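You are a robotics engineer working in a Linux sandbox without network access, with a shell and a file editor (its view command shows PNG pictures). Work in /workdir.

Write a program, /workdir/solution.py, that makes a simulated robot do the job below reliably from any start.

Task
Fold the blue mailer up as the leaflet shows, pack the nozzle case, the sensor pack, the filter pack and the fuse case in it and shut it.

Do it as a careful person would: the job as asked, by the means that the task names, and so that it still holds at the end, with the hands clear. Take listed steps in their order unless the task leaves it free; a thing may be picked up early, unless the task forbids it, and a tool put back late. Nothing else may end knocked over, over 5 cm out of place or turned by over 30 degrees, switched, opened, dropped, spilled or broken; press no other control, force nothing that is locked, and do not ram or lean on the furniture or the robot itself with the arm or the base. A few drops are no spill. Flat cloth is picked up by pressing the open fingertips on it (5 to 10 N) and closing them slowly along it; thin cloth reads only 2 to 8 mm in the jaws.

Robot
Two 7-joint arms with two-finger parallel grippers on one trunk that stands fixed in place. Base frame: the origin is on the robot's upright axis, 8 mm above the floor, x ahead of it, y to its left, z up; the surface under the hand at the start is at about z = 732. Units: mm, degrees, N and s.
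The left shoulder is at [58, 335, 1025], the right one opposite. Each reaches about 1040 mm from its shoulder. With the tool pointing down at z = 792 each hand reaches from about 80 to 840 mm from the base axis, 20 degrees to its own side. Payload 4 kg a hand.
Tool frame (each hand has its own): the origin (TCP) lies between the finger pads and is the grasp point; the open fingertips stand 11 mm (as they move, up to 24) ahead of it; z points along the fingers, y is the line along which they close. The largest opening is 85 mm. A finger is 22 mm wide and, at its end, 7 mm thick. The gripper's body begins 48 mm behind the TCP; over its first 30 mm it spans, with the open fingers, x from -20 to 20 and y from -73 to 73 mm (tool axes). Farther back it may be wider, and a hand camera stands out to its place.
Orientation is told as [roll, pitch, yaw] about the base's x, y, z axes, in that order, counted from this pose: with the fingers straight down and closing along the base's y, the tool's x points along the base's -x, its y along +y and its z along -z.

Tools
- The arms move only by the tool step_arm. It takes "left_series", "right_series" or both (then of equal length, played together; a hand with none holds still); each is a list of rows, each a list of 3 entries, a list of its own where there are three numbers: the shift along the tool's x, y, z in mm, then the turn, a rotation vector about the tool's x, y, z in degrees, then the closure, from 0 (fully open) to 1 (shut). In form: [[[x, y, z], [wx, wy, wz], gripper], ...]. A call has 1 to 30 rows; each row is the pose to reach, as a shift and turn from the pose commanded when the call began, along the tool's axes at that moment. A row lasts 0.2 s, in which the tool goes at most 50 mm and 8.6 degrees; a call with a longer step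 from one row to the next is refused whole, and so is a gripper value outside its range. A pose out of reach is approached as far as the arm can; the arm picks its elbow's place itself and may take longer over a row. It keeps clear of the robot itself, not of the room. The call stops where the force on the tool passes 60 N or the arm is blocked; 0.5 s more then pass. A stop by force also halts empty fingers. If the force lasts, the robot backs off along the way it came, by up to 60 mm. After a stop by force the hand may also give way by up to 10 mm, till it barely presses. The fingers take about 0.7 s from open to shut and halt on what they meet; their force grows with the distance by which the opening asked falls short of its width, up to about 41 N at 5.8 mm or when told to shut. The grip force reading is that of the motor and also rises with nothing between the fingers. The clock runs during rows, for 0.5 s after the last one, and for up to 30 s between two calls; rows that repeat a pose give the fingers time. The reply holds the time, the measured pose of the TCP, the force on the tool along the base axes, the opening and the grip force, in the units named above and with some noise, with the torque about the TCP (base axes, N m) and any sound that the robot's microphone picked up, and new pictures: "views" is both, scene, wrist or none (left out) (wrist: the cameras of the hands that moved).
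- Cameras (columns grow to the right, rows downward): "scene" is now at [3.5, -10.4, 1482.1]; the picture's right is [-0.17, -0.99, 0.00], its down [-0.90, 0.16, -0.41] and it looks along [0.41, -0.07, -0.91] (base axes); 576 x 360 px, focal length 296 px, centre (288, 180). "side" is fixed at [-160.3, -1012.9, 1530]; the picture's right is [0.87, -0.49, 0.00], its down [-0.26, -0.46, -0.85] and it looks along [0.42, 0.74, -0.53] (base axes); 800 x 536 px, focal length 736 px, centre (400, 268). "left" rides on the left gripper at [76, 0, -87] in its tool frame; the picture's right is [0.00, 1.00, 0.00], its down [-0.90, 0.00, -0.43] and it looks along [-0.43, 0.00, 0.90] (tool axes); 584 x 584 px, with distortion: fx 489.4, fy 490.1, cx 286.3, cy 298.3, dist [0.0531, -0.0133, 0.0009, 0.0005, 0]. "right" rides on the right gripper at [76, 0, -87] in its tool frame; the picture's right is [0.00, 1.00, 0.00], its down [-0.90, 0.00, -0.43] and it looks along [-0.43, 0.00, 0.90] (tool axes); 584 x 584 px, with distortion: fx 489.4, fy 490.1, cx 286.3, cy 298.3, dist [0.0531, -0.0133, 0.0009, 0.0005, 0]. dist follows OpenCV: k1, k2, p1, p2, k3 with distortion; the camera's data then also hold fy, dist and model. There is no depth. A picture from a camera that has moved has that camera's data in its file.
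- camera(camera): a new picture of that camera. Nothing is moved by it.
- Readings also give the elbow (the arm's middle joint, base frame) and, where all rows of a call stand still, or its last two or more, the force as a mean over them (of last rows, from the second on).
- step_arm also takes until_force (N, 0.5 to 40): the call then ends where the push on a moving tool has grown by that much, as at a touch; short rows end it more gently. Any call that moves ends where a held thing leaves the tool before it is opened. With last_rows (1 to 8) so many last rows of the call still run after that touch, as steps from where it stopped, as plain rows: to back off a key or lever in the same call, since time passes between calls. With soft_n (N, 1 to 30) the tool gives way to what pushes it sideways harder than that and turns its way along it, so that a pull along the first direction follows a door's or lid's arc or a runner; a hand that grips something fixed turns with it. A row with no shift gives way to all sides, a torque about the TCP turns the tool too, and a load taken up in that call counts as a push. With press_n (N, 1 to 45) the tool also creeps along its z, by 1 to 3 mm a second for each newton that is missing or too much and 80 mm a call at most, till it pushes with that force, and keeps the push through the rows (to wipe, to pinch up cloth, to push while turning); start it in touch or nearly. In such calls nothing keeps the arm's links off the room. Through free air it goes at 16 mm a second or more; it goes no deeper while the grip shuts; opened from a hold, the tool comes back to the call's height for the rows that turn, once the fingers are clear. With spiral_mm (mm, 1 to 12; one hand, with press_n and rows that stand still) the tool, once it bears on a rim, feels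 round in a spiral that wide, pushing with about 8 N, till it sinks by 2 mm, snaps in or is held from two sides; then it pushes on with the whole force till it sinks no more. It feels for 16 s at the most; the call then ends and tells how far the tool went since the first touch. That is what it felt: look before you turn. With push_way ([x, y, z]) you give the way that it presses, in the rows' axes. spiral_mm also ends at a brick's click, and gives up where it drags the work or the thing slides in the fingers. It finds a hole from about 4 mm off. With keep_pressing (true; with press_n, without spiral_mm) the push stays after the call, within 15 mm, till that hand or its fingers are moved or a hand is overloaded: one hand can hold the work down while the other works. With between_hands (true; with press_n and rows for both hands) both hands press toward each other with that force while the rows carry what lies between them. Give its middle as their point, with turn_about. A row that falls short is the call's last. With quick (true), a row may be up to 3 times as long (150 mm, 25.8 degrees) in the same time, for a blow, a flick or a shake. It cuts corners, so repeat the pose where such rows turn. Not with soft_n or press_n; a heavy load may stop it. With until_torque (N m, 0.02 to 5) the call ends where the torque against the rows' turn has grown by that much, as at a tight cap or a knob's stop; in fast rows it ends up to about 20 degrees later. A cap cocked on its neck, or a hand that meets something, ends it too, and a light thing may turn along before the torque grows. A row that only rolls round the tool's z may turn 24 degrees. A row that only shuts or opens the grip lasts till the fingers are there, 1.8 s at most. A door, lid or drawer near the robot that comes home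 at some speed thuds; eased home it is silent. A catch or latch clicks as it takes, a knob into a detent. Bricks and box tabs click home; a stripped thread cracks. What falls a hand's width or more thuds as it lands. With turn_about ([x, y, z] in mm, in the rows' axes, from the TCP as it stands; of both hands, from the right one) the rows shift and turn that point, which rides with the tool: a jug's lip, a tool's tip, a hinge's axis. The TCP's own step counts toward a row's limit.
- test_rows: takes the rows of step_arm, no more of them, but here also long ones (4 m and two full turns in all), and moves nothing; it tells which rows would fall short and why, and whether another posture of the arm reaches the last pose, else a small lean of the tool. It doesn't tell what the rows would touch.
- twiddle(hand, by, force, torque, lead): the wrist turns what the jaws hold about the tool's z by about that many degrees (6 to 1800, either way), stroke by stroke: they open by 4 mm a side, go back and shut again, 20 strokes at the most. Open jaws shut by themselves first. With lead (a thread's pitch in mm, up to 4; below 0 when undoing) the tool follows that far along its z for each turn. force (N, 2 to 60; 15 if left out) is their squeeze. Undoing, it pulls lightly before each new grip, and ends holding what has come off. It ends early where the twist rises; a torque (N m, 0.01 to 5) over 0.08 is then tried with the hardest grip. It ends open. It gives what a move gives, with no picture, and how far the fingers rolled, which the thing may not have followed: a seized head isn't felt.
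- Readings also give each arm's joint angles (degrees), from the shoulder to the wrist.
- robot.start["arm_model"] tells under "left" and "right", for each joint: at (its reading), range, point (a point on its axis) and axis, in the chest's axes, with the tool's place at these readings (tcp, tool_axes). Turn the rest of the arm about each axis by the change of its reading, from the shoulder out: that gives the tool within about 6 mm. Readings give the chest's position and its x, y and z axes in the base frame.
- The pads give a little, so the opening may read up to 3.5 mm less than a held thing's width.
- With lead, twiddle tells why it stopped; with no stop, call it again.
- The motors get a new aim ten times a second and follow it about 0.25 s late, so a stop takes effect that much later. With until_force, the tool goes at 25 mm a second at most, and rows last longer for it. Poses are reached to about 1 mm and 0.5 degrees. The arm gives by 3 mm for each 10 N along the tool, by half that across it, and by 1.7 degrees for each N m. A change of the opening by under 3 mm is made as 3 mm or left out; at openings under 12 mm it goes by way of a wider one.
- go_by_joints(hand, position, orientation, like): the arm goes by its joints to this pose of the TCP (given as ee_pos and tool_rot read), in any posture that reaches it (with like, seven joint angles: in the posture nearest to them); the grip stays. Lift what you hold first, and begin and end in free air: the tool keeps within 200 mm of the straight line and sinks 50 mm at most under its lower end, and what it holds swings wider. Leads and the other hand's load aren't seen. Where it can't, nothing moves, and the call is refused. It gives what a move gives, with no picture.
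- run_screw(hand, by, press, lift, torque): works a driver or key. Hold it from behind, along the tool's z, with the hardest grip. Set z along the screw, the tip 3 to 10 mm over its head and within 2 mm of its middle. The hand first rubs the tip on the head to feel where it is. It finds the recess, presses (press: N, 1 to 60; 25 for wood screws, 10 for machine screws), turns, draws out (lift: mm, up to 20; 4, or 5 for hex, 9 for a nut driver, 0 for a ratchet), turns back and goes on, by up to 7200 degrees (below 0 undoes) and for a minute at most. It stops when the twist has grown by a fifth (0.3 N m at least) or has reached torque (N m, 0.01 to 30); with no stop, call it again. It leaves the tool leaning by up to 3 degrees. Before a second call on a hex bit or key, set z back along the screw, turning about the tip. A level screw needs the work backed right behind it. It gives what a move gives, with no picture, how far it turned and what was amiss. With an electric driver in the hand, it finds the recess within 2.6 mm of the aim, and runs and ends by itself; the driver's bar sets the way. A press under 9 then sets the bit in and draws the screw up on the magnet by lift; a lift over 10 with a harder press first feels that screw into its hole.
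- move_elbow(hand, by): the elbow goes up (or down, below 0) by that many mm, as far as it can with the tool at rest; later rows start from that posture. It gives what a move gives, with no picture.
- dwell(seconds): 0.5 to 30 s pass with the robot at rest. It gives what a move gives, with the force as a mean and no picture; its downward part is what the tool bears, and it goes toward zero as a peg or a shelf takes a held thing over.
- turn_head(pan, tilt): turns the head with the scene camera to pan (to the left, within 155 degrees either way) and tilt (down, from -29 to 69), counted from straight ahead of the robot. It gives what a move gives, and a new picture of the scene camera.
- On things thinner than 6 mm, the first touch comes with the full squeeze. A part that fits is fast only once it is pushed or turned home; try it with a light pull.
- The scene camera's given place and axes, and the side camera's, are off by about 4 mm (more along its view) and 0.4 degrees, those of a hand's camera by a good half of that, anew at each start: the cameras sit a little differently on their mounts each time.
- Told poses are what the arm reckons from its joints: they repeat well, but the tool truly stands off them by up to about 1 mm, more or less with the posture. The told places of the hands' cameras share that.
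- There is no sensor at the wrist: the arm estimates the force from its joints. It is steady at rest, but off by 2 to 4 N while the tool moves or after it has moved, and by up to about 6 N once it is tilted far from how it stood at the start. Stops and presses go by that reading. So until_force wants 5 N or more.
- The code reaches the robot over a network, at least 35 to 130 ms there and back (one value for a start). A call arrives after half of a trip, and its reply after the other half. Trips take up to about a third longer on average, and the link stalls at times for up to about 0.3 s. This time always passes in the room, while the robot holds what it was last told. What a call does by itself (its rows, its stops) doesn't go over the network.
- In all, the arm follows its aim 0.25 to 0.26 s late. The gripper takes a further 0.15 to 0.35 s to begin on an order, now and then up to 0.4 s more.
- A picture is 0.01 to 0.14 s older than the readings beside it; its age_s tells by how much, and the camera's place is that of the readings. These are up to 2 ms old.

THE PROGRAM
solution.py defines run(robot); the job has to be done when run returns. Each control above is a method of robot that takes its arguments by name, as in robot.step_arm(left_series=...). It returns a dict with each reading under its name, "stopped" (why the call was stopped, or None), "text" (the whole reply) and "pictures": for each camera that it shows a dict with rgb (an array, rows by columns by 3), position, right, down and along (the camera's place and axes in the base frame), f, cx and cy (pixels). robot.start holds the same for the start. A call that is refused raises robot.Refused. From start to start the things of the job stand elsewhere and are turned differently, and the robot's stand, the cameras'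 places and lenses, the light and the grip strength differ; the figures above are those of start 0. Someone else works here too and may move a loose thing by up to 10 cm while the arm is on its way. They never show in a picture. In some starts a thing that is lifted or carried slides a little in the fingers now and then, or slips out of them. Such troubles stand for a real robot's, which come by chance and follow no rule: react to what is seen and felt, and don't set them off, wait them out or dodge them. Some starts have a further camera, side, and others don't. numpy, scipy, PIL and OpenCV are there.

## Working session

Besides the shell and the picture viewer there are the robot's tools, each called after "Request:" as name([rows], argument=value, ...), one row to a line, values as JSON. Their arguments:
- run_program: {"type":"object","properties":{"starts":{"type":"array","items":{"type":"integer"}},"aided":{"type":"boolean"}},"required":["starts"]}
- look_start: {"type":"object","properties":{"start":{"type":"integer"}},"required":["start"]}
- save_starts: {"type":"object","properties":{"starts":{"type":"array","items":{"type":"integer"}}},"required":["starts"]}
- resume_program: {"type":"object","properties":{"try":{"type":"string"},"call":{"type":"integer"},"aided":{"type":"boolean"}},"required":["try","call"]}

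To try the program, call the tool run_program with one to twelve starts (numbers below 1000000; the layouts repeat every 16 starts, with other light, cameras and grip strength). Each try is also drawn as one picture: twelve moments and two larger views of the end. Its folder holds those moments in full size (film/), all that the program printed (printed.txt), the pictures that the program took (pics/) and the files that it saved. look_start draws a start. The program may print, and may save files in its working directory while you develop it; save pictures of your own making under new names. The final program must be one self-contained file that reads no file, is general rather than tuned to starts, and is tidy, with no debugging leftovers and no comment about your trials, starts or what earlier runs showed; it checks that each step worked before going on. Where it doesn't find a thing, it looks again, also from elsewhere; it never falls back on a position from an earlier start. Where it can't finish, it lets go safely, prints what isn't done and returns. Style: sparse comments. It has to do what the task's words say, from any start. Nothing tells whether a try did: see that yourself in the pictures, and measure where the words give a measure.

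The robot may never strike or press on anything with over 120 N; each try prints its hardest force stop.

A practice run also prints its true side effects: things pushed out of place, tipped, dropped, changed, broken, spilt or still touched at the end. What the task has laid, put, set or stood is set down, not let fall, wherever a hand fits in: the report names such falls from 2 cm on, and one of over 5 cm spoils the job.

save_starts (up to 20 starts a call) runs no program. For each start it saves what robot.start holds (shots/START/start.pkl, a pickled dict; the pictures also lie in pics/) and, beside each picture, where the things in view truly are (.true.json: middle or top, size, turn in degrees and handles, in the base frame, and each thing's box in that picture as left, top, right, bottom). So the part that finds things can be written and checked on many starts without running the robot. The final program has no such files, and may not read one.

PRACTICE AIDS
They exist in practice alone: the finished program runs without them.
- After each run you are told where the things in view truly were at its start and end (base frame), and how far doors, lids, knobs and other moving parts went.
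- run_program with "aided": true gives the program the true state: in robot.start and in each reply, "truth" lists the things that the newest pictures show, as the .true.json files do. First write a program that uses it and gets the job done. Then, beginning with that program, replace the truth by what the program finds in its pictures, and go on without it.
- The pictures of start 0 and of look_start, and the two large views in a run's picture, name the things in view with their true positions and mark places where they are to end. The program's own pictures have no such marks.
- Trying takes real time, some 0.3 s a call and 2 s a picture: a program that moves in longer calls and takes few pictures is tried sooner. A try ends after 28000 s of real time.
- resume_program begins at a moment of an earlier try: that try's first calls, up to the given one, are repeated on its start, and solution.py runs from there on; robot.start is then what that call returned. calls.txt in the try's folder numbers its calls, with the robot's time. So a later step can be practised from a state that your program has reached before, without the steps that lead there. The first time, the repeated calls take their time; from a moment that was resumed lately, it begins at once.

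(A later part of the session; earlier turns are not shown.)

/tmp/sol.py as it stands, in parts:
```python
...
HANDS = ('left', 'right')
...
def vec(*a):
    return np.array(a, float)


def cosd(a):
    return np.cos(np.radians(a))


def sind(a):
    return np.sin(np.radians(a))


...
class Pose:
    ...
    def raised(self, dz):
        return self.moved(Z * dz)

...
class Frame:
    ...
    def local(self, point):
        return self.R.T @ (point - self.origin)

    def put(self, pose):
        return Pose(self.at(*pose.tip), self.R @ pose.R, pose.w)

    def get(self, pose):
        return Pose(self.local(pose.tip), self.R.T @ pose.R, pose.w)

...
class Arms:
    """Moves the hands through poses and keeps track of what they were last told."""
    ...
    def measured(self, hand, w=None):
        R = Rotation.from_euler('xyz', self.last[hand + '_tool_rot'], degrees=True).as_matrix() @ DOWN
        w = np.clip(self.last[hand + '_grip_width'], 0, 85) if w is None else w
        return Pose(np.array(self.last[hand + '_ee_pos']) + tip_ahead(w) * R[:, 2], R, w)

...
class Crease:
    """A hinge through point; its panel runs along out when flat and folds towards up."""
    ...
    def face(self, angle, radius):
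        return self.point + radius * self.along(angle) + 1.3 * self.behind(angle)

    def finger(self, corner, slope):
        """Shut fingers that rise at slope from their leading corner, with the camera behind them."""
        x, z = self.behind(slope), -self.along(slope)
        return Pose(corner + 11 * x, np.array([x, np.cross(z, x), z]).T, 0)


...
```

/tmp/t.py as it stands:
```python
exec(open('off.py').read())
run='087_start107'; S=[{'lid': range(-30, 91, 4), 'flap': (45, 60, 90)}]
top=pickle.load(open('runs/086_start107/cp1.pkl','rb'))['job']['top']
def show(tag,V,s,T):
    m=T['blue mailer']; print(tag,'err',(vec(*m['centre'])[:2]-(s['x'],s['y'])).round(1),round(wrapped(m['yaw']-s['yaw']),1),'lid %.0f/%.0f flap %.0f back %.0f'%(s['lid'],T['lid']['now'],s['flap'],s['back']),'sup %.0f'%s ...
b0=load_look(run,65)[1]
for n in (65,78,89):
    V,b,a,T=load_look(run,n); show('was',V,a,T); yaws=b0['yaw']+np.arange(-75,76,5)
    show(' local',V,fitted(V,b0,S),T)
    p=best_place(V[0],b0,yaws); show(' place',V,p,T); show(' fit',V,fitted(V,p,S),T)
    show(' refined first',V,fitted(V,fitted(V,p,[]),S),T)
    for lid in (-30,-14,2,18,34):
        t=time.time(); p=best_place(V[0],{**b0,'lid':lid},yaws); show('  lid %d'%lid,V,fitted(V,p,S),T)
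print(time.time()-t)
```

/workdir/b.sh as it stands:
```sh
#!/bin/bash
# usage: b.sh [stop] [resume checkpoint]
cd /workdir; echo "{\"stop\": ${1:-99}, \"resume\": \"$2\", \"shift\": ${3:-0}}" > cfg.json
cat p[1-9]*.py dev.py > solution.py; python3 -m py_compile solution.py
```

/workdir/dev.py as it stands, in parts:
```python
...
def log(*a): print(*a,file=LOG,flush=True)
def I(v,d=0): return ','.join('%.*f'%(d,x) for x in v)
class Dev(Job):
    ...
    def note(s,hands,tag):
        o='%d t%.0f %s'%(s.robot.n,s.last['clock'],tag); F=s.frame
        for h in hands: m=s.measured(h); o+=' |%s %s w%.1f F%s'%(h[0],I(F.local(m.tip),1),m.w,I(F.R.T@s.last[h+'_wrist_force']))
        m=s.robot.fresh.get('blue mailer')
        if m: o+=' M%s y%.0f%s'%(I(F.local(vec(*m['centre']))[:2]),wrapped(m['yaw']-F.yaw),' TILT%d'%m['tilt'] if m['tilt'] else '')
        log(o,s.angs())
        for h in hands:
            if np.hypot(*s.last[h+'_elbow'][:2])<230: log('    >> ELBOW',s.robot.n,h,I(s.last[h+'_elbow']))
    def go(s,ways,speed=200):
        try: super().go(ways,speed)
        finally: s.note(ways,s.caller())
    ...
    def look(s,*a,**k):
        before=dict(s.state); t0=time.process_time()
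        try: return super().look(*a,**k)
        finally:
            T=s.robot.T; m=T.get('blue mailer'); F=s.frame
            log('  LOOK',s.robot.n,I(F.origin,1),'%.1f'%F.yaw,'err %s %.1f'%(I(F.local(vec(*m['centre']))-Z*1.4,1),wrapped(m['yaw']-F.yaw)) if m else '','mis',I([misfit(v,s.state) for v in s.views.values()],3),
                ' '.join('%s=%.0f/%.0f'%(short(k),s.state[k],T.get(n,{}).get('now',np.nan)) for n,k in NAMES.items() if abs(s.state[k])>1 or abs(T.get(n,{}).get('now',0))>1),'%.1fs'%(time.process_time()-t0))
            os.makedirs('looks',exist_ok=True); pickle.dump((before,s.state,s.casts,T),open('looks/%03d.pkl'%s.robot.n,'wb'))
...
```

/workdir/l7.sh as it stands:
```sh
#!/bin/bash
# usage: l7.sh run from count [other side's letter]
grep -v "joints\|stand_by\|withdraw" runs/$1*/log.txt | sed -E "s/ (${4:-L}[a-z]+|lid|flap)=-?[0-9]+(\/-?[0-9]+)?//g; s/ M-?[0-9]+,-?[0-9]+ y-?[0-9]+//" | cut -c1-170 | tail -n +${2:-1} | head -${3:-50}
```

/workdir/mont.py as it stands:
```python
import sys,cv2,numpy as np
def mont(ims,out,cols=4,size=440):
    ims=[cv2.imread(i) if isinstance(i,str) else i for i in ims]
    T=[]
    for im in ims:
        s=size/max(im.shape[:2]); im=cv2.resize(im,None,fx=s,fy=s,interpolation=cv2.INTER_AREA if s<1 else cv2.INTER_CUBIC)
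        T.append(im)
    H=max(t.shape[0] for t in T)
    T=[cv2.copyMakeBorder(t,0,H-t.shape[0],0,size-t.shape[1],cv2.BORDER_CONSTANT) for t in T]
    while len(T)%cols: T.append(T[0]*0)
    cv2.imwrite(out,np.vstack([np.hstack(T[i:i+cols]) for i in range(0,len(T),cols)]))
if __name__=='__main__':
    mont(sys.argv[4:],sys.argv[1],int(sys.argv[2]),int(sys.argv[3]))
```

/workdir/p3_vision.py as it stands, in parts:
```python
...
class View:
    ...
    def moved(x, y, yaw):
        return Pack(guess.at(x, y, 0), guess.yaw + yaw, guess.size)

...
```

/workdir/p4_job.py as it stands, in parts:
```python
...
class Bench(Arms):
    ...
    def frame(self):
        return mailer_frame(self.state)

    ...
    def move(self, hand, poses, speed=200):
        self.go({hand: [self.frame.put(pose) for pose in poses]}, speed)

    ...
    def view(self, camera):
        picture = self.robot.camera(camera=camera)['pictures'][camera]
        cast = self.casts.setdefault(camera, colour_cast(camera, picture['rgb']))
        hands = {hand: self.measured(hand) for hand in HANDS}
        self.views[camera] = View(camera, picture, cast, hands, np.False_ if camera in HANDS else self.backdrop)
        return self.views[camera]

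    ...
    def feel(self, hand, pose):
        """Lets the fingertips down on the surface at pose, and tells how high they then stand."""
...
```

```bash
cd /workdir && cat > exp.py <<'E'
s.aim['right']=s.measured('right',0); s.state.update(x=449.5,y=1.5,yaw=-89)
s.look(); s.note(HANDS,'begin')
hand='right'; side=1; floor=-1.0
foot = Crease([98 * side, 0, 1.3], X * side)
def end(x, z, slope=90): return foot.finger(vec(x * side, 0, z), slope)
def wedge(angle):
    stops = [1, 5, 12, 22, 35]
    return foot.finger(foot.face(angle, np.interp(angle, stops, [116, 108, 94, 88, 86])), np.interp(angle, stops, [85, 70, 52, 50, 45]))
s.move(hand, [end(200, 40), end(218, 15), end(224, 3)], 150)
for a in (1,5,12,17,22): s.move(hand, [wedge(a).raised(floor + 1.5)], 100)
s.move(hand, [wedge(a) for a in (28, 35, 42, 48)], 100)
E
./b.sh 7 runs/124_start294/cp6.pkl 6; grep -h "lift_side:22" runs/*/log.txt | wc -l; for f in runs/0[6-9]*/log.txt runs/1*/log.txt; do grep -H -A1 "lift_side:22" $f | awk -v f=$f '/lift_side:22/{h=toupper(substr($4,2,1)); o=""; for(i=1;i<=NF;i++) if ($i ~ "^"h"[iot]=") o=o" "$i; printf "%s %s%s;", substr(f,6,length(f)-13), h, o}'; done | sed 's/_start/_/g; s/ [LR]\([iot]\)=/ \1/g'
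```

```text
93
063_0 L i8 o6 t36;063_0 L i14 o22 t75;063_0 L i14 o13 t75;063_0 L i14 o13 t75;063_0 L i12 o17 t73;063_1 L i9 o8 t32;063_1 L i16 o21 t75;063_1 L i15 o14 t74;063_1 L i15 o13 t75;063_1 L i15 o13 t75;063_12 L i9 o8 t32;063_12 R i10 o9 t27;063_2 L i11 o8 t31;063_2 R i9 o8 t32;064_0 L i12 o10 t25;065_0 L i11 o10 t26;071_0 L i10 o90 t33;071_0 R i10 o90 t27;072_0 R i10 o8 t31;073_0 L i8 o8 t34;073_0 R i10 o8 t31;073_1 L i10 o13 t23;073_1 R i9 o8 t31;073_10 L i8 o8 t33;073_10 R i11 o11 t24;073_11 L i9 o6 t36;073_11 R i12 o12 t23;073_14 L i9 o9 t30;073_14 R i11 o11 t24;073_2 L i8 o6 t35;073_2 R i11 o10 t25;073_4 L i8 o8 t34;073_4 R i9 o6 t33;073_5 L i9 o7 t34;073_5 R;073_5 R i9 o8 t30;073_6 L i10 o11 t26;073_6 R i12 o11 t24;073_7 L i8 o8 t33;073_7 R i11 o11 t24;073_8 L i9 o7 t35;073_8 R i9 o7 t34;073_9 L i9 o8 t32;073_9 R i10 o8 t30;074_1 L i5 o1 t22;074_1 R i3 t13;074_12 L i6 o1 t22;074_12 R i6 o1 t24;074_13 L i4 o1 t22;074_13 R i6 o1 t22;074_14 L i6 o1 t20;074_14 R i6 t26;074_15 L i5 o1 t24;074_15 R i6 o1 t23;074_3 L i4 o1 t26;074_3 R i4 t18;074_4 L i5 o1 t23;074_4 R i5 o1 t23;074_9 L i4 o1 t22;074_9 R;074_9 R i3 t12;075_9 R i3 t19;115_167 L i17 o7 t47;115_167 R i2 t12;122_107 L i17 t56;122_107 R i3 t15;122_205 L i2 t10;122_205 R i16 o9 t49;122_230 L i1 t16;122_230 R i2 t12;122_4 L i15 o8 t53;122_4 R i2 t17;124_174 L i3 t22;124_174 R i3 t12;124_294 L o1;124_294 L i16 o10 t46;124_294 R i1 t16;125_294 R i69 o4 t7;125_294 R i60 o40 t2;125_294 R i60 o31 t1;125_294 R i66 o24 t1;125_294 R i66 o24 t1;125_294 R i66 o24 t1;125_294 R i66 o24 t1;125_294 R i66 o24 t2;
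```

Request:
resume_program(try="123_start294", call=317, aided=true)

```text
start 294: the program ran to its end; ended at 520 s after 10 calls; force stops 0; side effects: spares mailer is still touched; spares mailer left side is still touched; spares mailer left inner is still touched; picture: runs/127_start294/film.png
truly, at the start (base frame, mm): blue mailer middle [467.0, -77.0, 749.0], turned -80.0 degrees; nozzle case middle [408.0, 214.0, 755.0], turned 73.0 degrees; blue mailer inside top [471.0, -76.0, 750.0], turned -80.0 degrees; sensor pack middle [508.0, 181.0, 756.0], turned 95.0 degrees; filter pack middle [337.0, -460.0, 755.0], turned -88.0 degrees; fuse case middle [543.0, -375.0, 755.0], turned -143.0 degrees; blue mailer left back ear middle [529.0, 56.0, 749.0], turned to 0.0 degrees (shut 90.0, open 0.0); blue mailer left lid wing middle [615.0, 59.0, 749.0], turned to 0.0 degrees (shut 90.0, open 0.0); blue mailer left wall top middle [440.0, 80.0, 749.0], turned to 0.0 degrees (shut 90.0, open 0.0); blue mailer left inner wall middle [434.0, 111.0, 749.0], turned to 0.0 degrees (shut 90.0, open 0.0); blue mailer left outer wall middle [445.0, 48.0, 749.0], turned to -0.0 degrees (shut 90.0, open 0.0); blue mailer right inner wall middle [501.0, -264.0, 749.0], turned to 0.0 degrees (shut 90.0, open 0.0); blue mailer right wall top middle [495.0, -233.0, 749.0], turned to 0.0 degrees (shut 90.0, open 0.0); blue mailer right outer wall middle [490.0, -202.0, 749.0], turned to -0.0 degrees (shut 90.0, open 0.0); blue mailer right front ear middle [406.0, -209.0, 749.0], turned to -0.0 degrees (shut 90.0, open 0.0); blue mailer back wall middle [551.0, -62.0, 749.0], turned to -0.0 degrees (shut 90.0, open 0.0)
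truly, at the end (base frame, mm): blue mailer middle [448.0, -2.0, 749.0], turned -89.0 degrees; nozzle case middle [400.0, 308.0, 755.0], turned 75.0 degrees; blue mailer inside top [452.0, -2.0, 750.0], turned -89.0 degrees; sensor pack middle [519.0, 319.0, 756.0], turned 94.0 degrees; filter pack middle [337.0, -460.0, 755.0], turned -88.0 degrees; fuse case middle [543.0, -375.0, 755.0], turned -143.0 degrees; blue mailer left inner wall middle [447.0, 89.0, 777.0], turned to 86.7 degrees (shut 90.0, open 0.0); blue mailer left outer wall middle [447.0, 96.0, 778.0], turned to 90.0 degrees (shut 90.0, open 0.0); blue mailer left wall top middle [447.0, 92.0, 806.0], turned to 93.9 degrees (shut 90.0, open 0.0); blue mailer left front ear middle [415.0, 92.0, 777.0], turned to 89.6 degrees (shut 90.0, open 0.0); blue mailer left back ear middle [479.0, 93.0, 777.0], turned to 89.6 degrees (shut 90.0, open 0.0); blue mailer right inner wall middle [450.0, -192.0, 750.0], turned to 0.7 degrees (shut 90.0, open 0.0); blue mailer right wall top middle [449.0, -161.0, 749.0], turned to 0.7 degrees (shut 90.0, open 0.0); blue mailer right outer wall middle [449.0, -129.0, 749.0], turned to 0.0 degrees (shut 90.0, open 0.0); blue mailer right front ear middle [416.0, -97.0, 777.0], turned to 91.0 degrees (shut 90.0, open 0.0); blue mailer right back ear middle [481.0, -96.0, 777.0], turned to 91.0 degrees (shut 90.0, open 0.0)
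truly, parts that move: blue mailer left back ear turns from 90 (shut) to 0 (open) degrees: 0 at the start, -55.5 to 159.3 on the way, 89.6 at the end; blue mailer left lid wing turns from 90 (shut) to 0 (open) degrees: 0 at the start, 0 to 0.1 on the way, 0.1 at the end; blue mailer left wall top turns from 90 (shut) to 0 (open) degrees: 0 at the start, -0.5 to 99.2 on the way, 93.9 at the end; blue mailer left inner wall turns from 90 (shut) to 0 (open) degrees: 0 at the start, -0.5 to 100.9 on the way, 86.7 at the end; blue mailer left outer wall turns from 90 (shut) to 0 (open) degrees: -0 at the start, -0 to 90.4 on the way, 90 at the end; blue mailer right inner wall turns from 90 (shut) to 0 (open) degrees: 0 at the start, -0.5 to 0.7 on the way, 0.7 at the end; blue mailer right wall top turns from 90 (shut) to 0 (open) degrees: 0 at the start, -0.5 to 0.7 on the way, 0.7 at the end; blue mailer right outer wall turns from 90 (shut) to 0 (open) degrees: -0 at the start, -0 to 0.9 on the way, 0 at the end
```

```bash
cd /workdir && ./l7.sh 127; cat > exp.py <<'E'
s.aim['right']=s.measured('right',0); s.state.update(x=449.5,y=1.5,yaw=-89)
hand='right'; side=1
foot = Crease([98 * side, 0, 1.3], X * side)
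def end(x, z, slope=90): return foot.finger(vec(x * side, 0, z), slope)
s.look()
s.move(hand, [end(200, 40), end(218, 15), end(224, 3)], 150)
s.view('right')
floor = s.feel(hand, end(225, 0))
for sq,dz in ((8,0),(8,0),(6,0),(4,0),(10,0),(8,1),(8,2),(8,-1),(8,-2),(6,-1),(6,1),(10,1),(10,-1),(12,0)):
    log('--',sq,dz)
    x=217.5-sq
    s.move(hand,[end(*p).raised(floor+dz) for p in [(217.5,-1.5),(217.5-sq/2,-1.5),(x,-1.5),(x,-1.5)]],70)
    s.move(hand,[end(x,z).raised(floor+dz) for z in (-1, 0, 1, 2, 3.5, 6, 9)],70)
    Arms.go(s,{hand:[s.frame.put(p) for p in (end(225,9),end(225,-4))]},70)
E
./b.sh 7 runs/124_start294/cp6.pkl 6
```

```text
  LOOK 291 447.6,-1.8,747.8 -89.2 err 0.2,0.4,-0.2 0.2 mis 0.002,0.040,0.004 front=80/89 back=86/88 Rfe=93/91 Rbe=91/91 0.4s
291 t512 begin |l -95.1,0.7,3.6 w9.2 F-7,-6,29 |r 183.6,0.2,55.6 w0.0 F-1,1,0 Rbe=91 Rfe=91 Ro=1
292 t514 <module>:8 |r 235.4,-0.5,2.6 w0.0 F-1,1,1 back=88 front=88 Ro=1
293 t515 <module>:9 |r 229.1,-0.3,0.8 w0.0 F6,1,1 back=88 front=88
294 t516 <module>:9 |r 215.5,-0.3,6.0 w0.0 F-1,-0,-1 back=88 front=88 Ri=1 Rt=1
295 t517 <module>:9 |r 198.9,-0.0,13.2 w0.0 F-1,0,-0 back=88 front=88 Ri=1 Rt=1
296 t518 <module>:9 |r 194.0,0.1,20.2 w0.0 F-1,0,-1 back=88 front=88 Ri=1 Rt=1
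297 t519 <module>:9 |r 189.1,-0.5,26.3 w0.0 F-0,1,-1 back=88 front=88 Ri=1 Rt=1
298 t520 <module>:10 |r 164.6,-0.5,56.5 w0.0 F-1,1,-1 Rbe=91 Rfe=91 Ri=1 Rt=1
```

Request:
resume_program(try="123_start294", call=317, aided=true)

```text
start 294: the program ran to its end; ended at 578 s after 49 calls; force stops 0; side effects: spares mailer is still touched; spares mailer left side is still touched; spares mailer left inner is still touched; picture: runs/128_start294/film.png
truly, at the start (base frame, mm): blue mailer middle [467.0, -77.0, 749.0], turned -80.0 degrees; nozzle case middle [408.0, 214.0, 755.0], turned 73.0 degrees; blue mailer inside top [471.0, -76.0, 750.0], turned -80.0 degrees; sensor pack middle [508.0, 181.0, 756.0], turned 95.0 degrees; filter pack middle [337.0, -460.0, 755.0], turned -88.0 degrees; fuse case middle [543.0, -375.0, 755.0], turned -143.0 degrees; blue mailer left back ear middle [529.0, 56.0, 749.0], turned to 0.0 degrees (shut 90.0, open 0.0); blue mailer left lid wing middle [615.0, 59.0, 749.0], turned to 0.0 degrees (shut 90.0, open 0.0); blue mailer left wall top middle [440.0, 80.0, 749.0], turned to 0.0 degrees (shut 90.0, open 0.0); blue mailer left inner wall middle [434.0, 111.0, 749.0], turned to 0.0 degrees (shut 90.0, open 0.0); blue mailer left outer wall middle [445.0, 48.0, 749.0], turned to -0.0 degrees (shut 90.0, open 0.0); blue mailer right inner wall middle [501.0, -264.0, 749.0], turned to 0.0 degrees (shut 90.0, open 0.0); blue mailer right wall top middle [495.0, -233.0, 749.0], turned to 0.0 degrees (shut 90.0, open 0.0); blue mailer right outer wall middle [490.0, -202.0, 749.0], turned to -0.0 degrees (shut 90.0, open 0.0); blue mailer right front ear middle [406.0, -209.0, 749.0], turned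 to -0.0 degrees (shut 90.0, open 0.0); blue mailer back wall middle [551.0, -62.0, 749.0], turned to -0.0 degrees (shut 90.0, open 0.0)
truly, at the end (base frame, mm): blue mailer middle [449.0, 0.0, 749.0], turned -89.0 degrees; nozzle case middle [400.0, 308.0, 755.0], turned 75.0 degrees; blue mailer inside top [453.0, 0.0, 750.0], turned -89.0 degrees; sensor pack middle [519.0, 319.0, 756.0], turned 94.0 degrees; filter pack middle [337.0, -460.0, 755.0], turned -88.0 degrees; fuse case middle [543.0, -375.0, 755.0], turned -143.0 degrees; blue mailer left inner wall middle [448.0, 92.0, 777.0], turned to 87.4 degrees (shut 90.0, open 0.0); blue mailer left outer wall middle [448.0, 98.0, 778.0], turned to 90.0 degrees (shut 90.0, open 0.0); blue mailer left wall top middle [448.0, 95.0, 806.0], turned to 93.2 degrees (shut 90.0, open 0.0); blue mailer left front ear middle [416.0, 95.0, 777.0], turned to 89.5 degrees (shut 90.0, open 0.0); blue mailer right inner wall middle [451.0, -190.0, 751.0], turned to 0.9 degrees (shut 90.0, open 0.0); blue mailer right wall top middle [450.0, -159.0, 749.0], turned to 0.9 degrees (shut 90.0, open 0.0); blue mailer back wall middle [506.0, 0.0, 778.0], turned to 88.2 degrees (shut 90.0, open 0.0); blue mailer front wall middle [392.0, -1.0, 777.0], turned to 88.5 degrees (shut 90.0, open 0.0); blue mailer right outer wall middle [450.0, -127.0, 749.0], turned to 0.5 degrees (shut 90.0, open 0.0); blue mailer right front ear middle [417.0, -95.0, 777.0], turned to 91.0 degrees (shut 90.0, open 0.0)
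truly, parts that move: blue mailer left back ear turns from 90 (shut) to 0 (open) degrees: 0 at the start, 0 to 0 on the way, 0 at the end; blue mailer left lid wing turns from 90 (shut) to 0 (open) degrees: 0 at the start, 0 to 0 on the way, 0 at the end; blue mailer left wall top turns from 90 (shut) to 0 (open) degrees: 0 at the start, 0 to 93.9 on the way, 93.2 at the end; blue mailer left inner wall turns from 90 (shut) to 0 (open) degrees: 0 at the start, 0 to 87.4 on the way, 87.4 at the end; blue mailer left outer wall turns from 90 (shut) to 0 (open) degrees: -0 at the start, -0 to 90 on the way, 90 at the end; blue mailer right inner wall turns from 90 (shut) to 0 (open) degrees: 0 at the start, -0.5 to 5.6 on the way, 0.9 at the end; blue mailer right wall top turns from 90 (shut) to 0 (open) degrees: 0 at the start, -0.5 to 5.7 on the way, 0.9 at the end; blue mailer right outer wall turns from 90 (shut) to 0 (open) degrees: -0 at the start, -0 to 3 on the way, 0.5 at the end
```

```bash
cd /workdir && ./l7.sh 128 | sed -E 's/ (back|front|Rbe|Rfe)=[0-9]+//g'; sed -n '/^class View/,/^def ear_angle/p' p3_vision.py
```

```text
  LOOK 291 447.6,-1.6,747.8 -89.2 err 0.4,0.4,-0.2 0.2 mis 0.002,0.041,0.004/88/88/91/91 0.4s
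292 t514 <module>:5 |r 234.9,-0.3,2.7 w0.0 F-1,0,1 Ro=1
294 t515 feel:2 |r 235.9,0.3,6.3 w0.0 F-1,-0,0 Ro=1
295 t516 feel:4 |r 235.9,0.3,-1.3 w0.0 F-1,-1,7 Ro=1
-- 8 0
296 t518 <module>:11 |r 229.2,0.3,-0.8 w0.0 F12,-1,5 Ro=1
297 t520 <module>:12 |r 228.4,-1.0,6.5 w0.0 F11,-1,-1 Ri=2 Ro=1 Rt=3
-- 8 0
299 t522 <module>:11 |r 229.0,-0.0,-0.9 w0.0 F12,0,6 Ri=1 Rt=1
300 t524 <module>:12 |r 227.8,-0.5,7.0 w0.0 F10,1,-0 Ri=5 Ro=1 Rt=5
-- 6 0
302 t526 <module>:11 |r 228.8,0.3,-1.0 w0.0 F9,-1,6 Ri=1 Rt=1
303 t528 <module>:12 |r 228.2,-0.8,6.5 w0.0 F8,1,-1 Ri=3 Ro=2 Rt=3
-- 4 0
305 t531 <module>:11 |r 228.8,0.1,-1.3 w0.0 F6,-1,6 Ri=1 Rt=1
306 t533 <module>:12 |r 228.0,-0.1,6.5 w0.0 F5,1,-1 Ri=2 Ro=3 Rt=2
-- 10 0
308 t535 <module>:11 |r 228.7,0.3,-0.9 w0.0 F16,-0,6 Ri=1 Rt=1
309 t537 <module>:12 |r 227.0,-0.9,6.8 w0.0 F13,1,0 Ri=5 Rt=5
-- 8 1
311 t539 <module>:11 |r 228.0,-0.5,-0.9 w0.0 F10,-0,5 Ri=1 Rt=1
312 t541 <module>:12 |r 227.3,-0.7,7.6 w0.0 F9,1,-1 Ri=4 Ro=2 Rt=4
-- 8 2
314 t544 <module>:11 |r 228.1,-0.1,-0.8 w0.0 F10,1,0 Ri=1 Rt=1
315 t546 <module>:12 |r 227.2,-0.2,8.8 w0.0 F9,-0,-2 Ri=4 Ro=2 Rt=4
-- 8 -1
317 t548 <module>:11 |r 227.9,0.8,-1.2 w0.0 F12,1,8 Ri=1 Rt=1
318 t550 <module>:12 |r 227.2,-0.4,5.2 w0.0 F9,1,-2 Ri=2 Ro=2 Rt=2
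-- 8 -2
320 t553 <module>:11 |r 227.9,0.6,-0.9 w0.0 F10,-1,10 Ri=1 Rt=1
321 t555 <module>:12 |r 227.2,-0.3,4.5 w0.0 F9,1,-1 Ri=2 Ro=2 Rt=2
-- 6 -1
323 t557 <module>:11 |r 227.8,0.6,-1.3 w0.0 F8,-0,8 Ri=1 Rt=1
324 t559 <module>:12 |r 227.4,-0.0,5.4 w0.0 F6,1,-1 Ri=2 Ro=3 Rt=2
-- 6 1
326 t561 <module>:11 |r 227.9,-0.4,-1.0 w0.0 F8,-2,5 Ri=1 Rt=1
327 t563 <module>:12 |r 227.1,-0.5,7.5 w0.0 F7,-0,-0 Ri=3 Ro=2 Rt=3
-- 10 1
329 t566 <module>:11 |r 227.6,0.2,-0.7 w0.0 F14,0,4 Ri=1 Rt=1
330 t568 <module>:12 |r 226.6,-0.9,7.8 w0.0 F11,1,-1 Ri=6 Rt=6
-- 10 -1
332 t570 <module>:11 |r 227.6,0.2,-0.8 w0.0 F15,-1,8 Ri=1 Rt=1
333 t572 <module>:12 |r 226.7,-0.6,5.5 w0.0 F12,1,-0 Ri=3 Ro=2 Rt=3
-- 12 0
335 t574 <module>:11 |r 227.5,-0.1,-0.7 w0.0 F17,-0,6 Ri=1 Rt=1
336 t576 <module>:12 |r 225.8,-1.0,6.9 w0.0 F13,-0,0 Ri=5 Rt=5
class View:
    """A picture freed of lens distortion, with its pixels sorted into card, table and neither."""

    def __init__(self, camera, picture, cast, hands, backdrop):
        self.camera, self.position, self.hands = camera, np.array(picture['position']), hands
        self.axes = np.array([picture['right'], picture['down'], picture['along']]).T
        self.K = np.array([[picture['f'], 0, picture['cx']], [0, picture.get('fy', picture['f']), picture['cy']],
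                           [0, 0, 1]])
        self.rgb = cv2.undistort(np.uint8(picture['rgb']), self.K, np.array(picture.get('dist', [0.] * 5)))
        self.tint = blueness(self.rgb) - cast
        fingers = [self.project(block, {}) for block in finger_corners(hands[camera])] if camera in HANDS else []
        hidden = ndimage.binary_dilation(filled(self.tint.shape, fingers), iterations=14)
        self.card = ndimage.binary_opening(self.tint > 0.28, np.ones((2, 2))) & ~backdrop & ~hidden
        self.table = (self.tint < -0.16) & (self.rgb[..., 0] > 35) & ~hidden
        self.pale = (self.rgb[..., 0] > 140) & ~self.card & ~hidden
        self.vote = np.float32(np.select([self.card, self.table], [1, -1], 0 if camera in HANDS else -0.2))
        self.cuts = np.minimum(cv2.morphologyEx(self.tint, cv2.MORPH_BLACKHAT, np.ones((11, 11))), 1.2)
        self.edges, self.normals = self.card_edges()

    def placed(self, state):
        """The camera's place and axes, set right by what is known of its mount."""
        fix = [state.get((self.camera, i), 0) for i in range(6)]
        return self.position + self.axes @ fix[:3], self.axes @ turn(fix[3:])

    def project(self, points, state):
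        position, axes = self.placed(state)
        seen = (points - position) @ (axes @ self.K.T)
        return seen[..., :2] / np.maximum(seen[..., 2:], 20)

    def on_level(self, pixels, z, state):
        position, axes = self.placed(state)
        rays = np.c_[pixels, np.ones(len(pixels))] @ (axes @ np.linalg.inv(self.K)).T
        return (position + rays * (z - position[2]) / np.minimum(rays[:, 2:], -0.05))[:, :2]

    def on_hand(self, point):
        """Whether a gripper is seen where the point would be."""
        margin, length = (9, 35) if self.camera in HANDS else (48, 300)
        parts = np.array([pose.tip + pose.R @ (0, sign * (pose.w / 2 + 3), -behind) - self.position
                          for pose in self.hands.values() for sign in (1, -1) for behind in range(10, length, 10)])
        ray = point - self.position
        return np.linalg.norm(np.cross(parts, ray), axis=1).min() < margin * np.linalg.norm(ray)

    def laid_on(self, plan, image, z, state):
        return sampled(image, self.project(np.insert(plan.grid * 1., 2, z, axis=2), state))

    def card_edges(self):
        """Points where card borders on table, finer than a pixel, and their outward normals."""
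        rows, columns = np.nonzero(self.card & ~ndimage.binary_erosion(self.card))
        slope = np.gradient(cv2.GaussianBlur(np.float32(self.card), (0, 0), 1.5))
        normals = -np.c_[slope[1][rows, columns], slope[0][rows, columns]]
        size = np.linalg.norm(normals, axis=1)
        sharp = np.flatnonzero(size > 0.1)[:30000]
        points, normals = np.c_[columns, rows][sharp], normals[sharp] / size[sharp, None]
        if not len(points):
            return points, normals
        steps = np.arange(-2, 4.1, 0.5)
        lines = points[:, None] + steps[:, None] * normals[:, None]
        rise = np.maximum(np.diff(sampled(self.rgb[..., 0] - 0.4 * self.rgb[..., 2], lines)), 0) ** 2 + 1e-6
        offset = rise @ (steps[1:] - 0.25) / rise.sum(1)
        keep = sampled(self.table | self.pale, lines)[:, -2:].min(1) > 0.7
        return (points + offset[:, None] * normals)[keep], normals[keep]

    def outlines(self, state, corners=None):
        corners = corners or panel_corners(state)
        return np.split(self.project(np.vstack(corners), state), np.cumsum([len(c) for c in corners[:-1]]))

    def pair_edges(self, state, reach):
        """Pairs the card's edge points with the sides of the model's silhouette that they lie near."""
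        outlines = self.outlines(state)
        pixels, inside = np.vstack(outlines), filled(self.card.shape, outlines)
        firsts = np.cumsum([0] + [len(o) for o in outlines])
        hulls = [cv2.convexHull(np.float32(o), returnPoints=False)[:, 0] + first for o, first in zip(outlines, firsts)]
        sides = np.vstack([np.c_[hull, np.roll(hull, -1)] for hull in hulls])
        runs = pixels[sides[:, 1]] - pixels[sides[:, 0]]
        lengths = np.linalg.norm(runs, axis=1) + 1e-6
        counts = np.clip(lengths, 1, 800).astype(int)
        which = np.repeat(np.arange(len(sides)), counts)
        share = np.concatenate([(np.arange(n) + 0.5) / n for n in counts])
        points = pixels[sides[which, 0]] + share[:, None] * runs[which]
        normals = (runs[:, ::-1] * (1, -1) / lengths[:, None])[which]
        beyond = np.round(points + 2 * normals).astype(int)
        rim = ((beyond >= 0) & (beyond < self.card.shape[::-1])).all(1)
        rim[rim] = ~inside[beyond[rim, 1], beyond[rim, 0]]
        distance, nearest = cKDTree(np.c_[points, normals * reach * 1.4][rim]).query(
            np.c_[self.edges, self.normals * reach * 1.4])
        near = distance < reach
        return self.edges[near], sides[which[rim][nearest[near]]]


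def edge_gaps(views, pairs, state):
    corners, gaps = np.vstack(panel_corners(state)), []
    for view, (points, sides) in zip(views, pairs):
        pixels = view.project(corners, state)
        run, off = pixels[sides[:, 1]] - pixels[sides[:, 0]], points - pixels[sides[:, 0]]
        gaps.append((off[:, 0] * run[:, 1] - off[:, 1] * run[:, 0]) / (np.linalg.norm(run, axis=1) + 1e-6))
    return np.concatenate(gaps)


def refined(views, state, loose):
    """Fits the model's silhouette to the card's edges. loose tells how far each free figure may be off."""
    names, spread = list(loose), np.array(list(loose.values()), float)
    first = np.array([state.get(name, 0.) for name in names], float)
    values = first.copy()
    for reach in (16, 16, 10, 10, 6, 4, 3, 3):
        state = {**state, **dict(zip(names, values))}
        pairs = [view.pair_edges(state, reach if view.camera in HANDS else max(reach / 3, 2.5)) for view in views]
        gaps = edge_gaps(views, pairs, state)
        slopes = np.array([(edge_gaps(views, pairs, {**state, name: state[name] + 0.05}) - gaps) / 0.05
                           for name in names])
        weighted = slopes * 0.03 / (1 + (4 * gaps / reach) ** 2)
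        values -= np.linalg.solve(weighted @ slopes.T + np.diag(spread ** -2),
                                  weighted @ gaps + (values - first) / spread ** 2)
    return {**state, **dict(zip(names, values))}


def support(views, state):
    corners, total = panel_corners(state), 0
    for view in views:
        votes = view.vote[::2, ::2]
        inside = filled(votes.shape, [outline / 2 for outline in view.outlines(state, corners)])
        total += votes[inside].sum() * (1 if view.camera in HANDS else 8)
    return total


def best_angles(views, state, choices):
    """Tries every mix of the given crease angles; those believed so far stay unless others fit plainly better."""
    trials = [{**state, **dict(zip(choices, mix))} for mix in itertools.product(*choices.values())]
    return max(state, *trials, key=lambda trial: support(views, trial) + 40 * (trial is state))


def fitted(views, state, searches):
    creases = [name for name in ('front', 'back', 'lid', 'flap') if state[name]] + list(itertools.chain(*searches))
    for _ in range(3):
        before = state
        for choices in searches:
            state = best_angles(views, state, choices)
        state = refined(views, state, {**dict.fromkeys(creases, 8), 'x': 15, 'y': 15, 'yaw': 8})
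        if max(abs(state[name] - before[name]) for name in ('x', 'y', 'yaw')) < 3:
            break
    return state


def ear_angle(views, state, ear):
```

```bash
cd /workdir && cat > exp.py <<'E'
s.aim['right']=s.measured('right',0); s.state.update(x=449.5,y=1.5,yaw=-89)
hand='right'; side=1
foot = Crease([98 * side, 0, 1.3], X * side)
def end(x, z, slope=90): return foot.finger(vec(x * side, 0, z), slope)
def mv(p,v): Arms.go(s,{hand:[s.frame.put(q) for q in p]},v)
def rep(tag):
    T=s.robot.T; o,t,i=[T['right '+n]['now'] for n in ('outer wall','wall top','inner wall')]
    e=vec(98,1.4)+57.6*vec(cosd(o),sind(o))+6.6*vec(cosd(o+t),sind(o+t))+55.3*vec(cosd(o+t+i),sind(o+t+i))
    m=s.frame.get(s.measured(hand,0)); c=(m.tip-11*m.R[:,0])[[0,2]]-(0,floor)
    log(tag,'o%.1f t%.1f i%.1f'%(o,t,i),'end',I(e,1),'corner',I(c,1),'up %.1f'%((c[1]-e[1])/cosd(o+t+i)),'F',I(s.frame.R.T@s.last['right_wrist_force']))
s.look()
mv([end(200, 40), end(218, 15), end(224, 3)], 150)
A=[(217.5, -1.5), (213.5, -1.5)]
V={'asis':A+[(210.5, z) for z in (-1.5, -1.5, -1, 0, 1, 2, 3.5, 6, 9, 14)]+[(209.5, 20), (207.5, 30)],
   'fast':A+[(210.5, z) for z in (-1.5, -1.5, 0, 2, 6, 12)]+[(209.5, 20), (207.5, 30)],
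   'slow':A+[(210.5, z) for z in (-1.5, -1.5, -1.5, -1.5, -1, 0, 1, 2, 3.5, 5, 7, 9, 11, 14)]+[(210,17),(209.5, 20),(209,23),(208.3,26.5),(207.5, 30)]}
for k,(n,g) in enumerate((('asis',1),('asis',1),('asis',-1),('asis',3),('fast',1),('slow',1),('asis',0),('asis',2),('fast',3),('slow',3),('asis',1))):
    if k%3==0: s.look({'right top':range(0,61,10)})
    Arms.go(s,{hand:[s.frame.put(end(225,-4))]},25); floor=s.frame.local(s.measured(hand,0).tip)[2]
    mv([end(*p).moved(floor*Z-g*X) for p in V[n]],70); rep('%s %d'%(n,g))
    if k in(1,4): s.look({'right top':range(0,61,10)}); rep('  later')
    mv([end(225,20),end(224,3)],70)
E
./b.sh 7 runs/124_start294/cp6.pkl 6
```

```text
(no output)
```

Request:
resume_program(try="123_start294", call=317, aided=true)

```text
start 294: the program ran to its end; ended at 581 s after 55 calls; force stops 0; side effects: spares mailer is still touched; spares mailer left side is still touched; spares mailer left inner is still touched; picture: runs/129_start294/film.png
truly, at the start (base frame, mm): blue mailer middle [467.0, -77.0, 749.0], turned -80.0 degrees; nozzle case middle [408.0, 214.0, 755.0], turned 73.0 degrees; blue mailer inside top [471.0, -76.0, 750.0], turned -80.0 degrees; sensor pack middle [508.0, 181.0, 756.0], turned 95.0 degrees; filter pack middle [337.0, -460.0, 755.0], turned -88.0 degrees; fuse case middle [543.0, -375.0, 755.0], turned -143.0 degrees; blue mailer left back ear middle [529.0, 56.0, 749.0], turned to 0.0 degrees (shut 90.0, open 0.0); blue mailer left lid wing middle [615.0, 59.0, 749.0], turned to 0.0 degrees (shut 90.0, open 0.0); blue mailer left wall top middle [440.0, 80.0, 749.0], turned to 0.0 degrees (shut 90.0, open 0.0); blue mailer left inner wall middle [434.0, 111.0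, 749.0], turned to 0.0 degrees (shut 90.0, open 0.0); blue mailer left outer wall middle [445.0, 48.0, 749.0], turned to -0.0 degrees (shut 90.0, open 0.0); blue mailer right inner wall middle [501.0, -264.0, 749.0], turned to 0.0 degrees (shut 90.0, open 0.0); blue mailer right wall top middle [495.0, -233.0, 749.0], turned to 0.0 degrees (shut 90.0, open 0.0); blue mailer right outer wall middle [490.0, -202.0, 749.0], turned to -0.0 degrees (shut 90.0, open 0.0); blue mailer right front ear middle [406.0, -209.0, 749.0], turned to -0.0 degrees (shut 90.0, open 0.0); blue mailer back wall middle [551.0, -62.0, 749.0], turned to -0.0 degrees (shut 90.0, open 0.0)
truly, at the end (base frame, mm): blue mailer middle [449.0, 0.0, 749.0], turned -89.0 degrees; nozzle case middle [400.0, 308.0, 755.0], turned 75.0 degrees; blue mailer inside top [453.0, 0.0, 750.0], turned -89.0 degrees; sensor pack middle [519.0, 319.0, 756.0], turned 94.0 degrees; filter pack middle [337.0, -460.0, 755.0], turned -88.0 degrees; fuse case middle [543.0, -375.0, 755.0], turned -143.0 degrees; blue mailer left inner wall middle [448.0, 92.0, 777.0], turned to 87.3 degrees (shut 90.0, open 0.0); blue mailer left outer wall middle [448.0, 98.0, 778.0], turned to 90.0 degrees (shut 90.0, open 0.0); blue mailer left wall top middle [448.0, 95.0, 806.0], turned to 93.2 degrees (shut 90.0, open 0.0); blue mailer left front ear middle [416.0, 95.0, 777.0], turned to 89.5 degrees (shut 90.0, open 0.0); blue mailer right inner wall middle [451.0, -190.0, 752.0], turned to 0.7 degrees (shut 90.0, open 0.0); blue mailer right wall top middle [451.0, -159.0, 749.0], turned to 5.3 degrees (shut 90.0, open 0.0); blue mailer right outer wall middle [450.0, -127.0, 749.0], turned to 0.0 degrees (shut 90.0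, open 0.0); blue mailer back wall middle [507.0, 0.0, 778.0], turned to 88.1 degrees (shut 90.0, open 0.0); blue mailer front wall middle [392.0, -1.0, 777.0], turned to 88.5 degrees (shut 90.0, open 0.0); blue mailer right back ear middle [483.0, -94.0, 777.0], turned to 91.0 degrees (shut 90.0, open 0.0)
truly, parts that move: blue mailer left back ear turns from 90 (shut) to 0 (open) degrees: 0 at the start, 0 to 0 on the way, 0 at the end; blue mailer left lid wing turns from 90 (shut) to 0 (open) degrees: 0 at the start, 0 to 0 on the way, 0 at the end; blue mailer left wall top turns from 90 (shut) to 0 (open) degrees: 0 at the start, 0 to 93.9 on the way, 93.2 at the end; blue mailer left inner wall turns from 90 (shut) to 0 (open) degrees: 0 at the start, 0 to 87.3 on the way, 87.3 at the end; blue mailer left outer wall turns from 90 (shut) to 0 (open) degrees: -0 at the start, -0 to 90 on the way, 90 at the end; blue mailer right inner wall turns from 90 (shut) to 0 (open) degrees: 0 at the start, -0.5 to 14.9 on the way, 0.7 at the end; blue mailer right wall top turns from 90 (shut) to 0 (open) degrees: 0 at the start, -0.5 to 18.7 on the way, 5.3 at the end; blue mailer right outer wall turns from 90 (shut) to 0 (open) degrees: -0 at the start, -0 to 4.6 on the way, 0 at the end
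```

```bash
cd /workdir && ./l7.sh 129 | sed -E 's/ (back|front|Rbe|Rfe)=[0-9\/]+//g'
```

```text
  LOOK 291 447.6,-1.6,747.8 -89.2 err 0.4,0.4,-0.2 0.2 mis 0.002,0.041,0.004 0.3s
  LOOK 295 447.7,-1.9,747.8 -89.4 err 0.1,0.3,-0.2 0.4 mis 0.002,0.041,0.048 Rt=2/-0 0.2s
asis 1 o1.8 t14.4 i13.9 end 209.8,32.8 corner 210.6,30.3 up -2.8 F 5,0,1
asis 1 o2.5 t13.8 i12.8 end 210.2,32.7 corner 210.5,30.0 up -3.0 F 6,0,1
  LOOK 303 447.6,-1.3,747.8 -89.7 err 0.7,-0.6,-0.2 -0.3 mis 0.004,0.041,0.050 Ro=0/2 Rt=32/14 Ri=0/13 0.2s
  later o2.5 t13.8 i12.8 end 210.2,32.7 corner 211.1,30.0 up -3.0 F 6,0,1
asis -1 o4.6 t11.6 i10.2 end 211.3,32.4 corner 212.1,29.5 up -3.2 F 6,1,1
  LOOK 310 447.8,-1.2,747.8 -89.6 err 0.8,0.2,-0.2 -0.4 mis 0.004,0.040,0.054 Rt=3/1 0.2s
asis 3 o0.0 t17.3 i14.9 end 208.7,32.8 corner 208.8,30.1 up -3.2 F 7,0,1
fast 1 o4.1 t14.6 i11.3 end 209.6,35.3 corner 210.1,30.1 up -5.9 F 5,0,0
  LOOK 318 448.3,-0.8,747.8 -89.6 err 0.2,-0.3,-0.2 -0.4 mis 0.003,0.039,0.051 Ro=0/4 Rt=34/15 Ri=0/11 0.2s
  later o4.1 t14.6 i11.3 end 209.6,35.3 corner 210.5,30.1 up -5.9 F 5,0,0
slow 1 o3.1 t15.6 i12.2 end 209.2,35.0 corner 209.8,29.5 up -6.4 F 5,-1,0
  LOOK 325 448.3,-0.5,747.8 -89.4 err 0.5,0.7,-0.2 0.4 mis 0.010,0.042,1.000 Rt=33/3 0.2s
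asis 0 o4.4 t14.3 i10.7 end 209.9,35.1 corner 210.5,29.5 up -6.5 F 5,1,0
asis 2 o1.9 t17.6 i14.1 end 207.9,36.1 corner 208.5,30.1 up -7.2 F 5,-1,1
fast 3 o1.8 t18.1 i14.1 end 207.6,36.4 corner 208.1,29.9 up -7.9 F 4,-1,1
  LOOK 337 448.7,-0.2,747.8 -89.3 err -0.2,0.3,-0.2 0.3 mis 0.010,0.041,1.000 Rt=31/4 0.3s
slow 3 o1.9 t18.7 i14.0 end 207.3,37.0 corner 208.0,29.8 up -8.7 F 6,-0,0
asis 1 o4.4 t16.7 i11.3 end 208.3,37.8 corner 208.9,29.9 up -9.4 F 2,0,-0
```

```bash
cd /workdir && ls runs/129_start294/pics | grep right.png | tr '\n' ' '; python3 mont.py v/m1.png 4 400 $(ls runs/129_start294/pics/*right.png | tail -8); grep -n "^def misfit" -A12 p3_vision.py; cat t.py
```

```text
365_right.png 369_right.png 377_right.png 384_right.png 392_right.png 399_right.png 411_right.png 222:def misfit(view, state):
223-    """Table seen inside the model and card seen just outside it, as a share of the card seen inside."""
224-    inside, frame = filled(view.card.shape, view.outlines(state)), mailer_frame(state)
225-    outside = ndimage.distance_transform_edt(~inside)
226-    # Packs in the box may have the table's colour.
227-    contents = filled(view.card.shape, [view.project(Pack(frame.origin, frame.yaw, (160, 100, 20)).corners(), state)])
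228-    wrong = (view.table & ndimage.binary_erosion(inside) & ~contents) | (view.card & (outside > 1) & (outside < 12))
229-    return (wrong.sum() + 5) / ((view.card & inside).sum() + 5)
230-
231-
232-def table_map(view, state):
233-    """The table's top on the room's map, and the part of it that large things such as the leaflet take up."""
234-    bare, red = (view.laid_on(ROOM, image, state['z'], state) for image in (view.table, view.rgb[..., 0]))
import glob,pickle,json,os,sys
exec(''.join(open(f).read() for f in sorted(glob.glob('p[1-9]*.py'))))
from multiprocessing import Pool
def back(run):
    for f in sorted(glob.glob(run+'/cp*.pkl'))[::-1]: return pickle.load(open(f,'rb'))['job'].get('backdrop',np.False_)
def views_at(run,n,casts,B):
    calls=[int(l.split()[0]) for l in open(run+'/calls.txt') if l.strip().endswith('camera')]
    pics=sorted(glob.glob(run+'/pics/*.png'),key=lambda f:int(os.path.basename(f).split('_')[0]))
    m=dict(zip(calls[::-1],pics[::-1])); out=[]
    P={}
    for k,cam in zip((n-2,n-1,n),('scene','left','right')):
        f=m[k]; assert cam in f
        p=json.load(open(f[:-3]+'json')); p['rgb']=cv2.imread(f)[...,::-1].copy(); P[cam]=p
    hands={}
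    for h in HANDS:
        p=P[h]; A=np.array([p['right'],p['down'],p['along']]).T; M=np.array([[0,1,0],[-.903,0,-.43],[-.43,0,.903]]).T
        R=A@M.T; tcp=np.array(p['position'])-R@vec(76,0,-87); hands[h]=Pose(tcp+11*R[:,2],R,85)
    return [View(c,P[c],casts[c],hands,B if c=='scene' else np.False_) for c in P]
OLD={'flap': range(0, 91, 6), 'lid': range(-40, 1, 5)}; NEW={'flap': range(-60, 91, 6), 'lid': range(-40, 21, 5)}
def one(run):
    for f in sorted(glob.glob(run+'/looks/*.pkl')):
        try: before,after,casts,T=pickle.load(open(f,'rb'))
        except Exception: continue
        if before.get('flap')==50:
            try: V=views_at(run,int(os.path.basename(f)[:-4]),casts,back(run))
            except Exception as e: return run+' skip '+repr(e)
            a=fitted(V,before,[OLD]); b=fitted(V,before,[NEW])
            return '%s true %.0f %.0f old %.0f %.0f new %.0f %.0f'%(run[5:],T['lid']['now'],T['tuck flap']['now'],a['lid'],a['flap'],b['lid'],b['flap'])+' margin %.0f'%(support(V,a)-max(support(V,{**a,'flap':f}) for f in range(-60,20,6)))
if __name__=='__main__':
    R=[r for r in Pool(8).map(one,sorted(os.path.dirname(d) for d in glob.glob('runs/*/looks'))) if r]
    print('\n'.join(r for r in R if 'skip' not in r)); print(sum('skip' in r for r in R),'skipped',[r for r in R if 'skip' in r][:2])
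    before,after,casts,T=pickle.load(open('runs/115_start167/looks/341.pkl','rb'))
    for n in (306,322,333,342,362,379):
        b=fitted(views_at('runs/114_start167',n,casts,back('runs/115_start167')),before,[NEW,{'left wing':range(0,111,5)}]); print(n,[round(b[k]) for k in ('x','y','yaw','lid','back','flap','left wing')])
```

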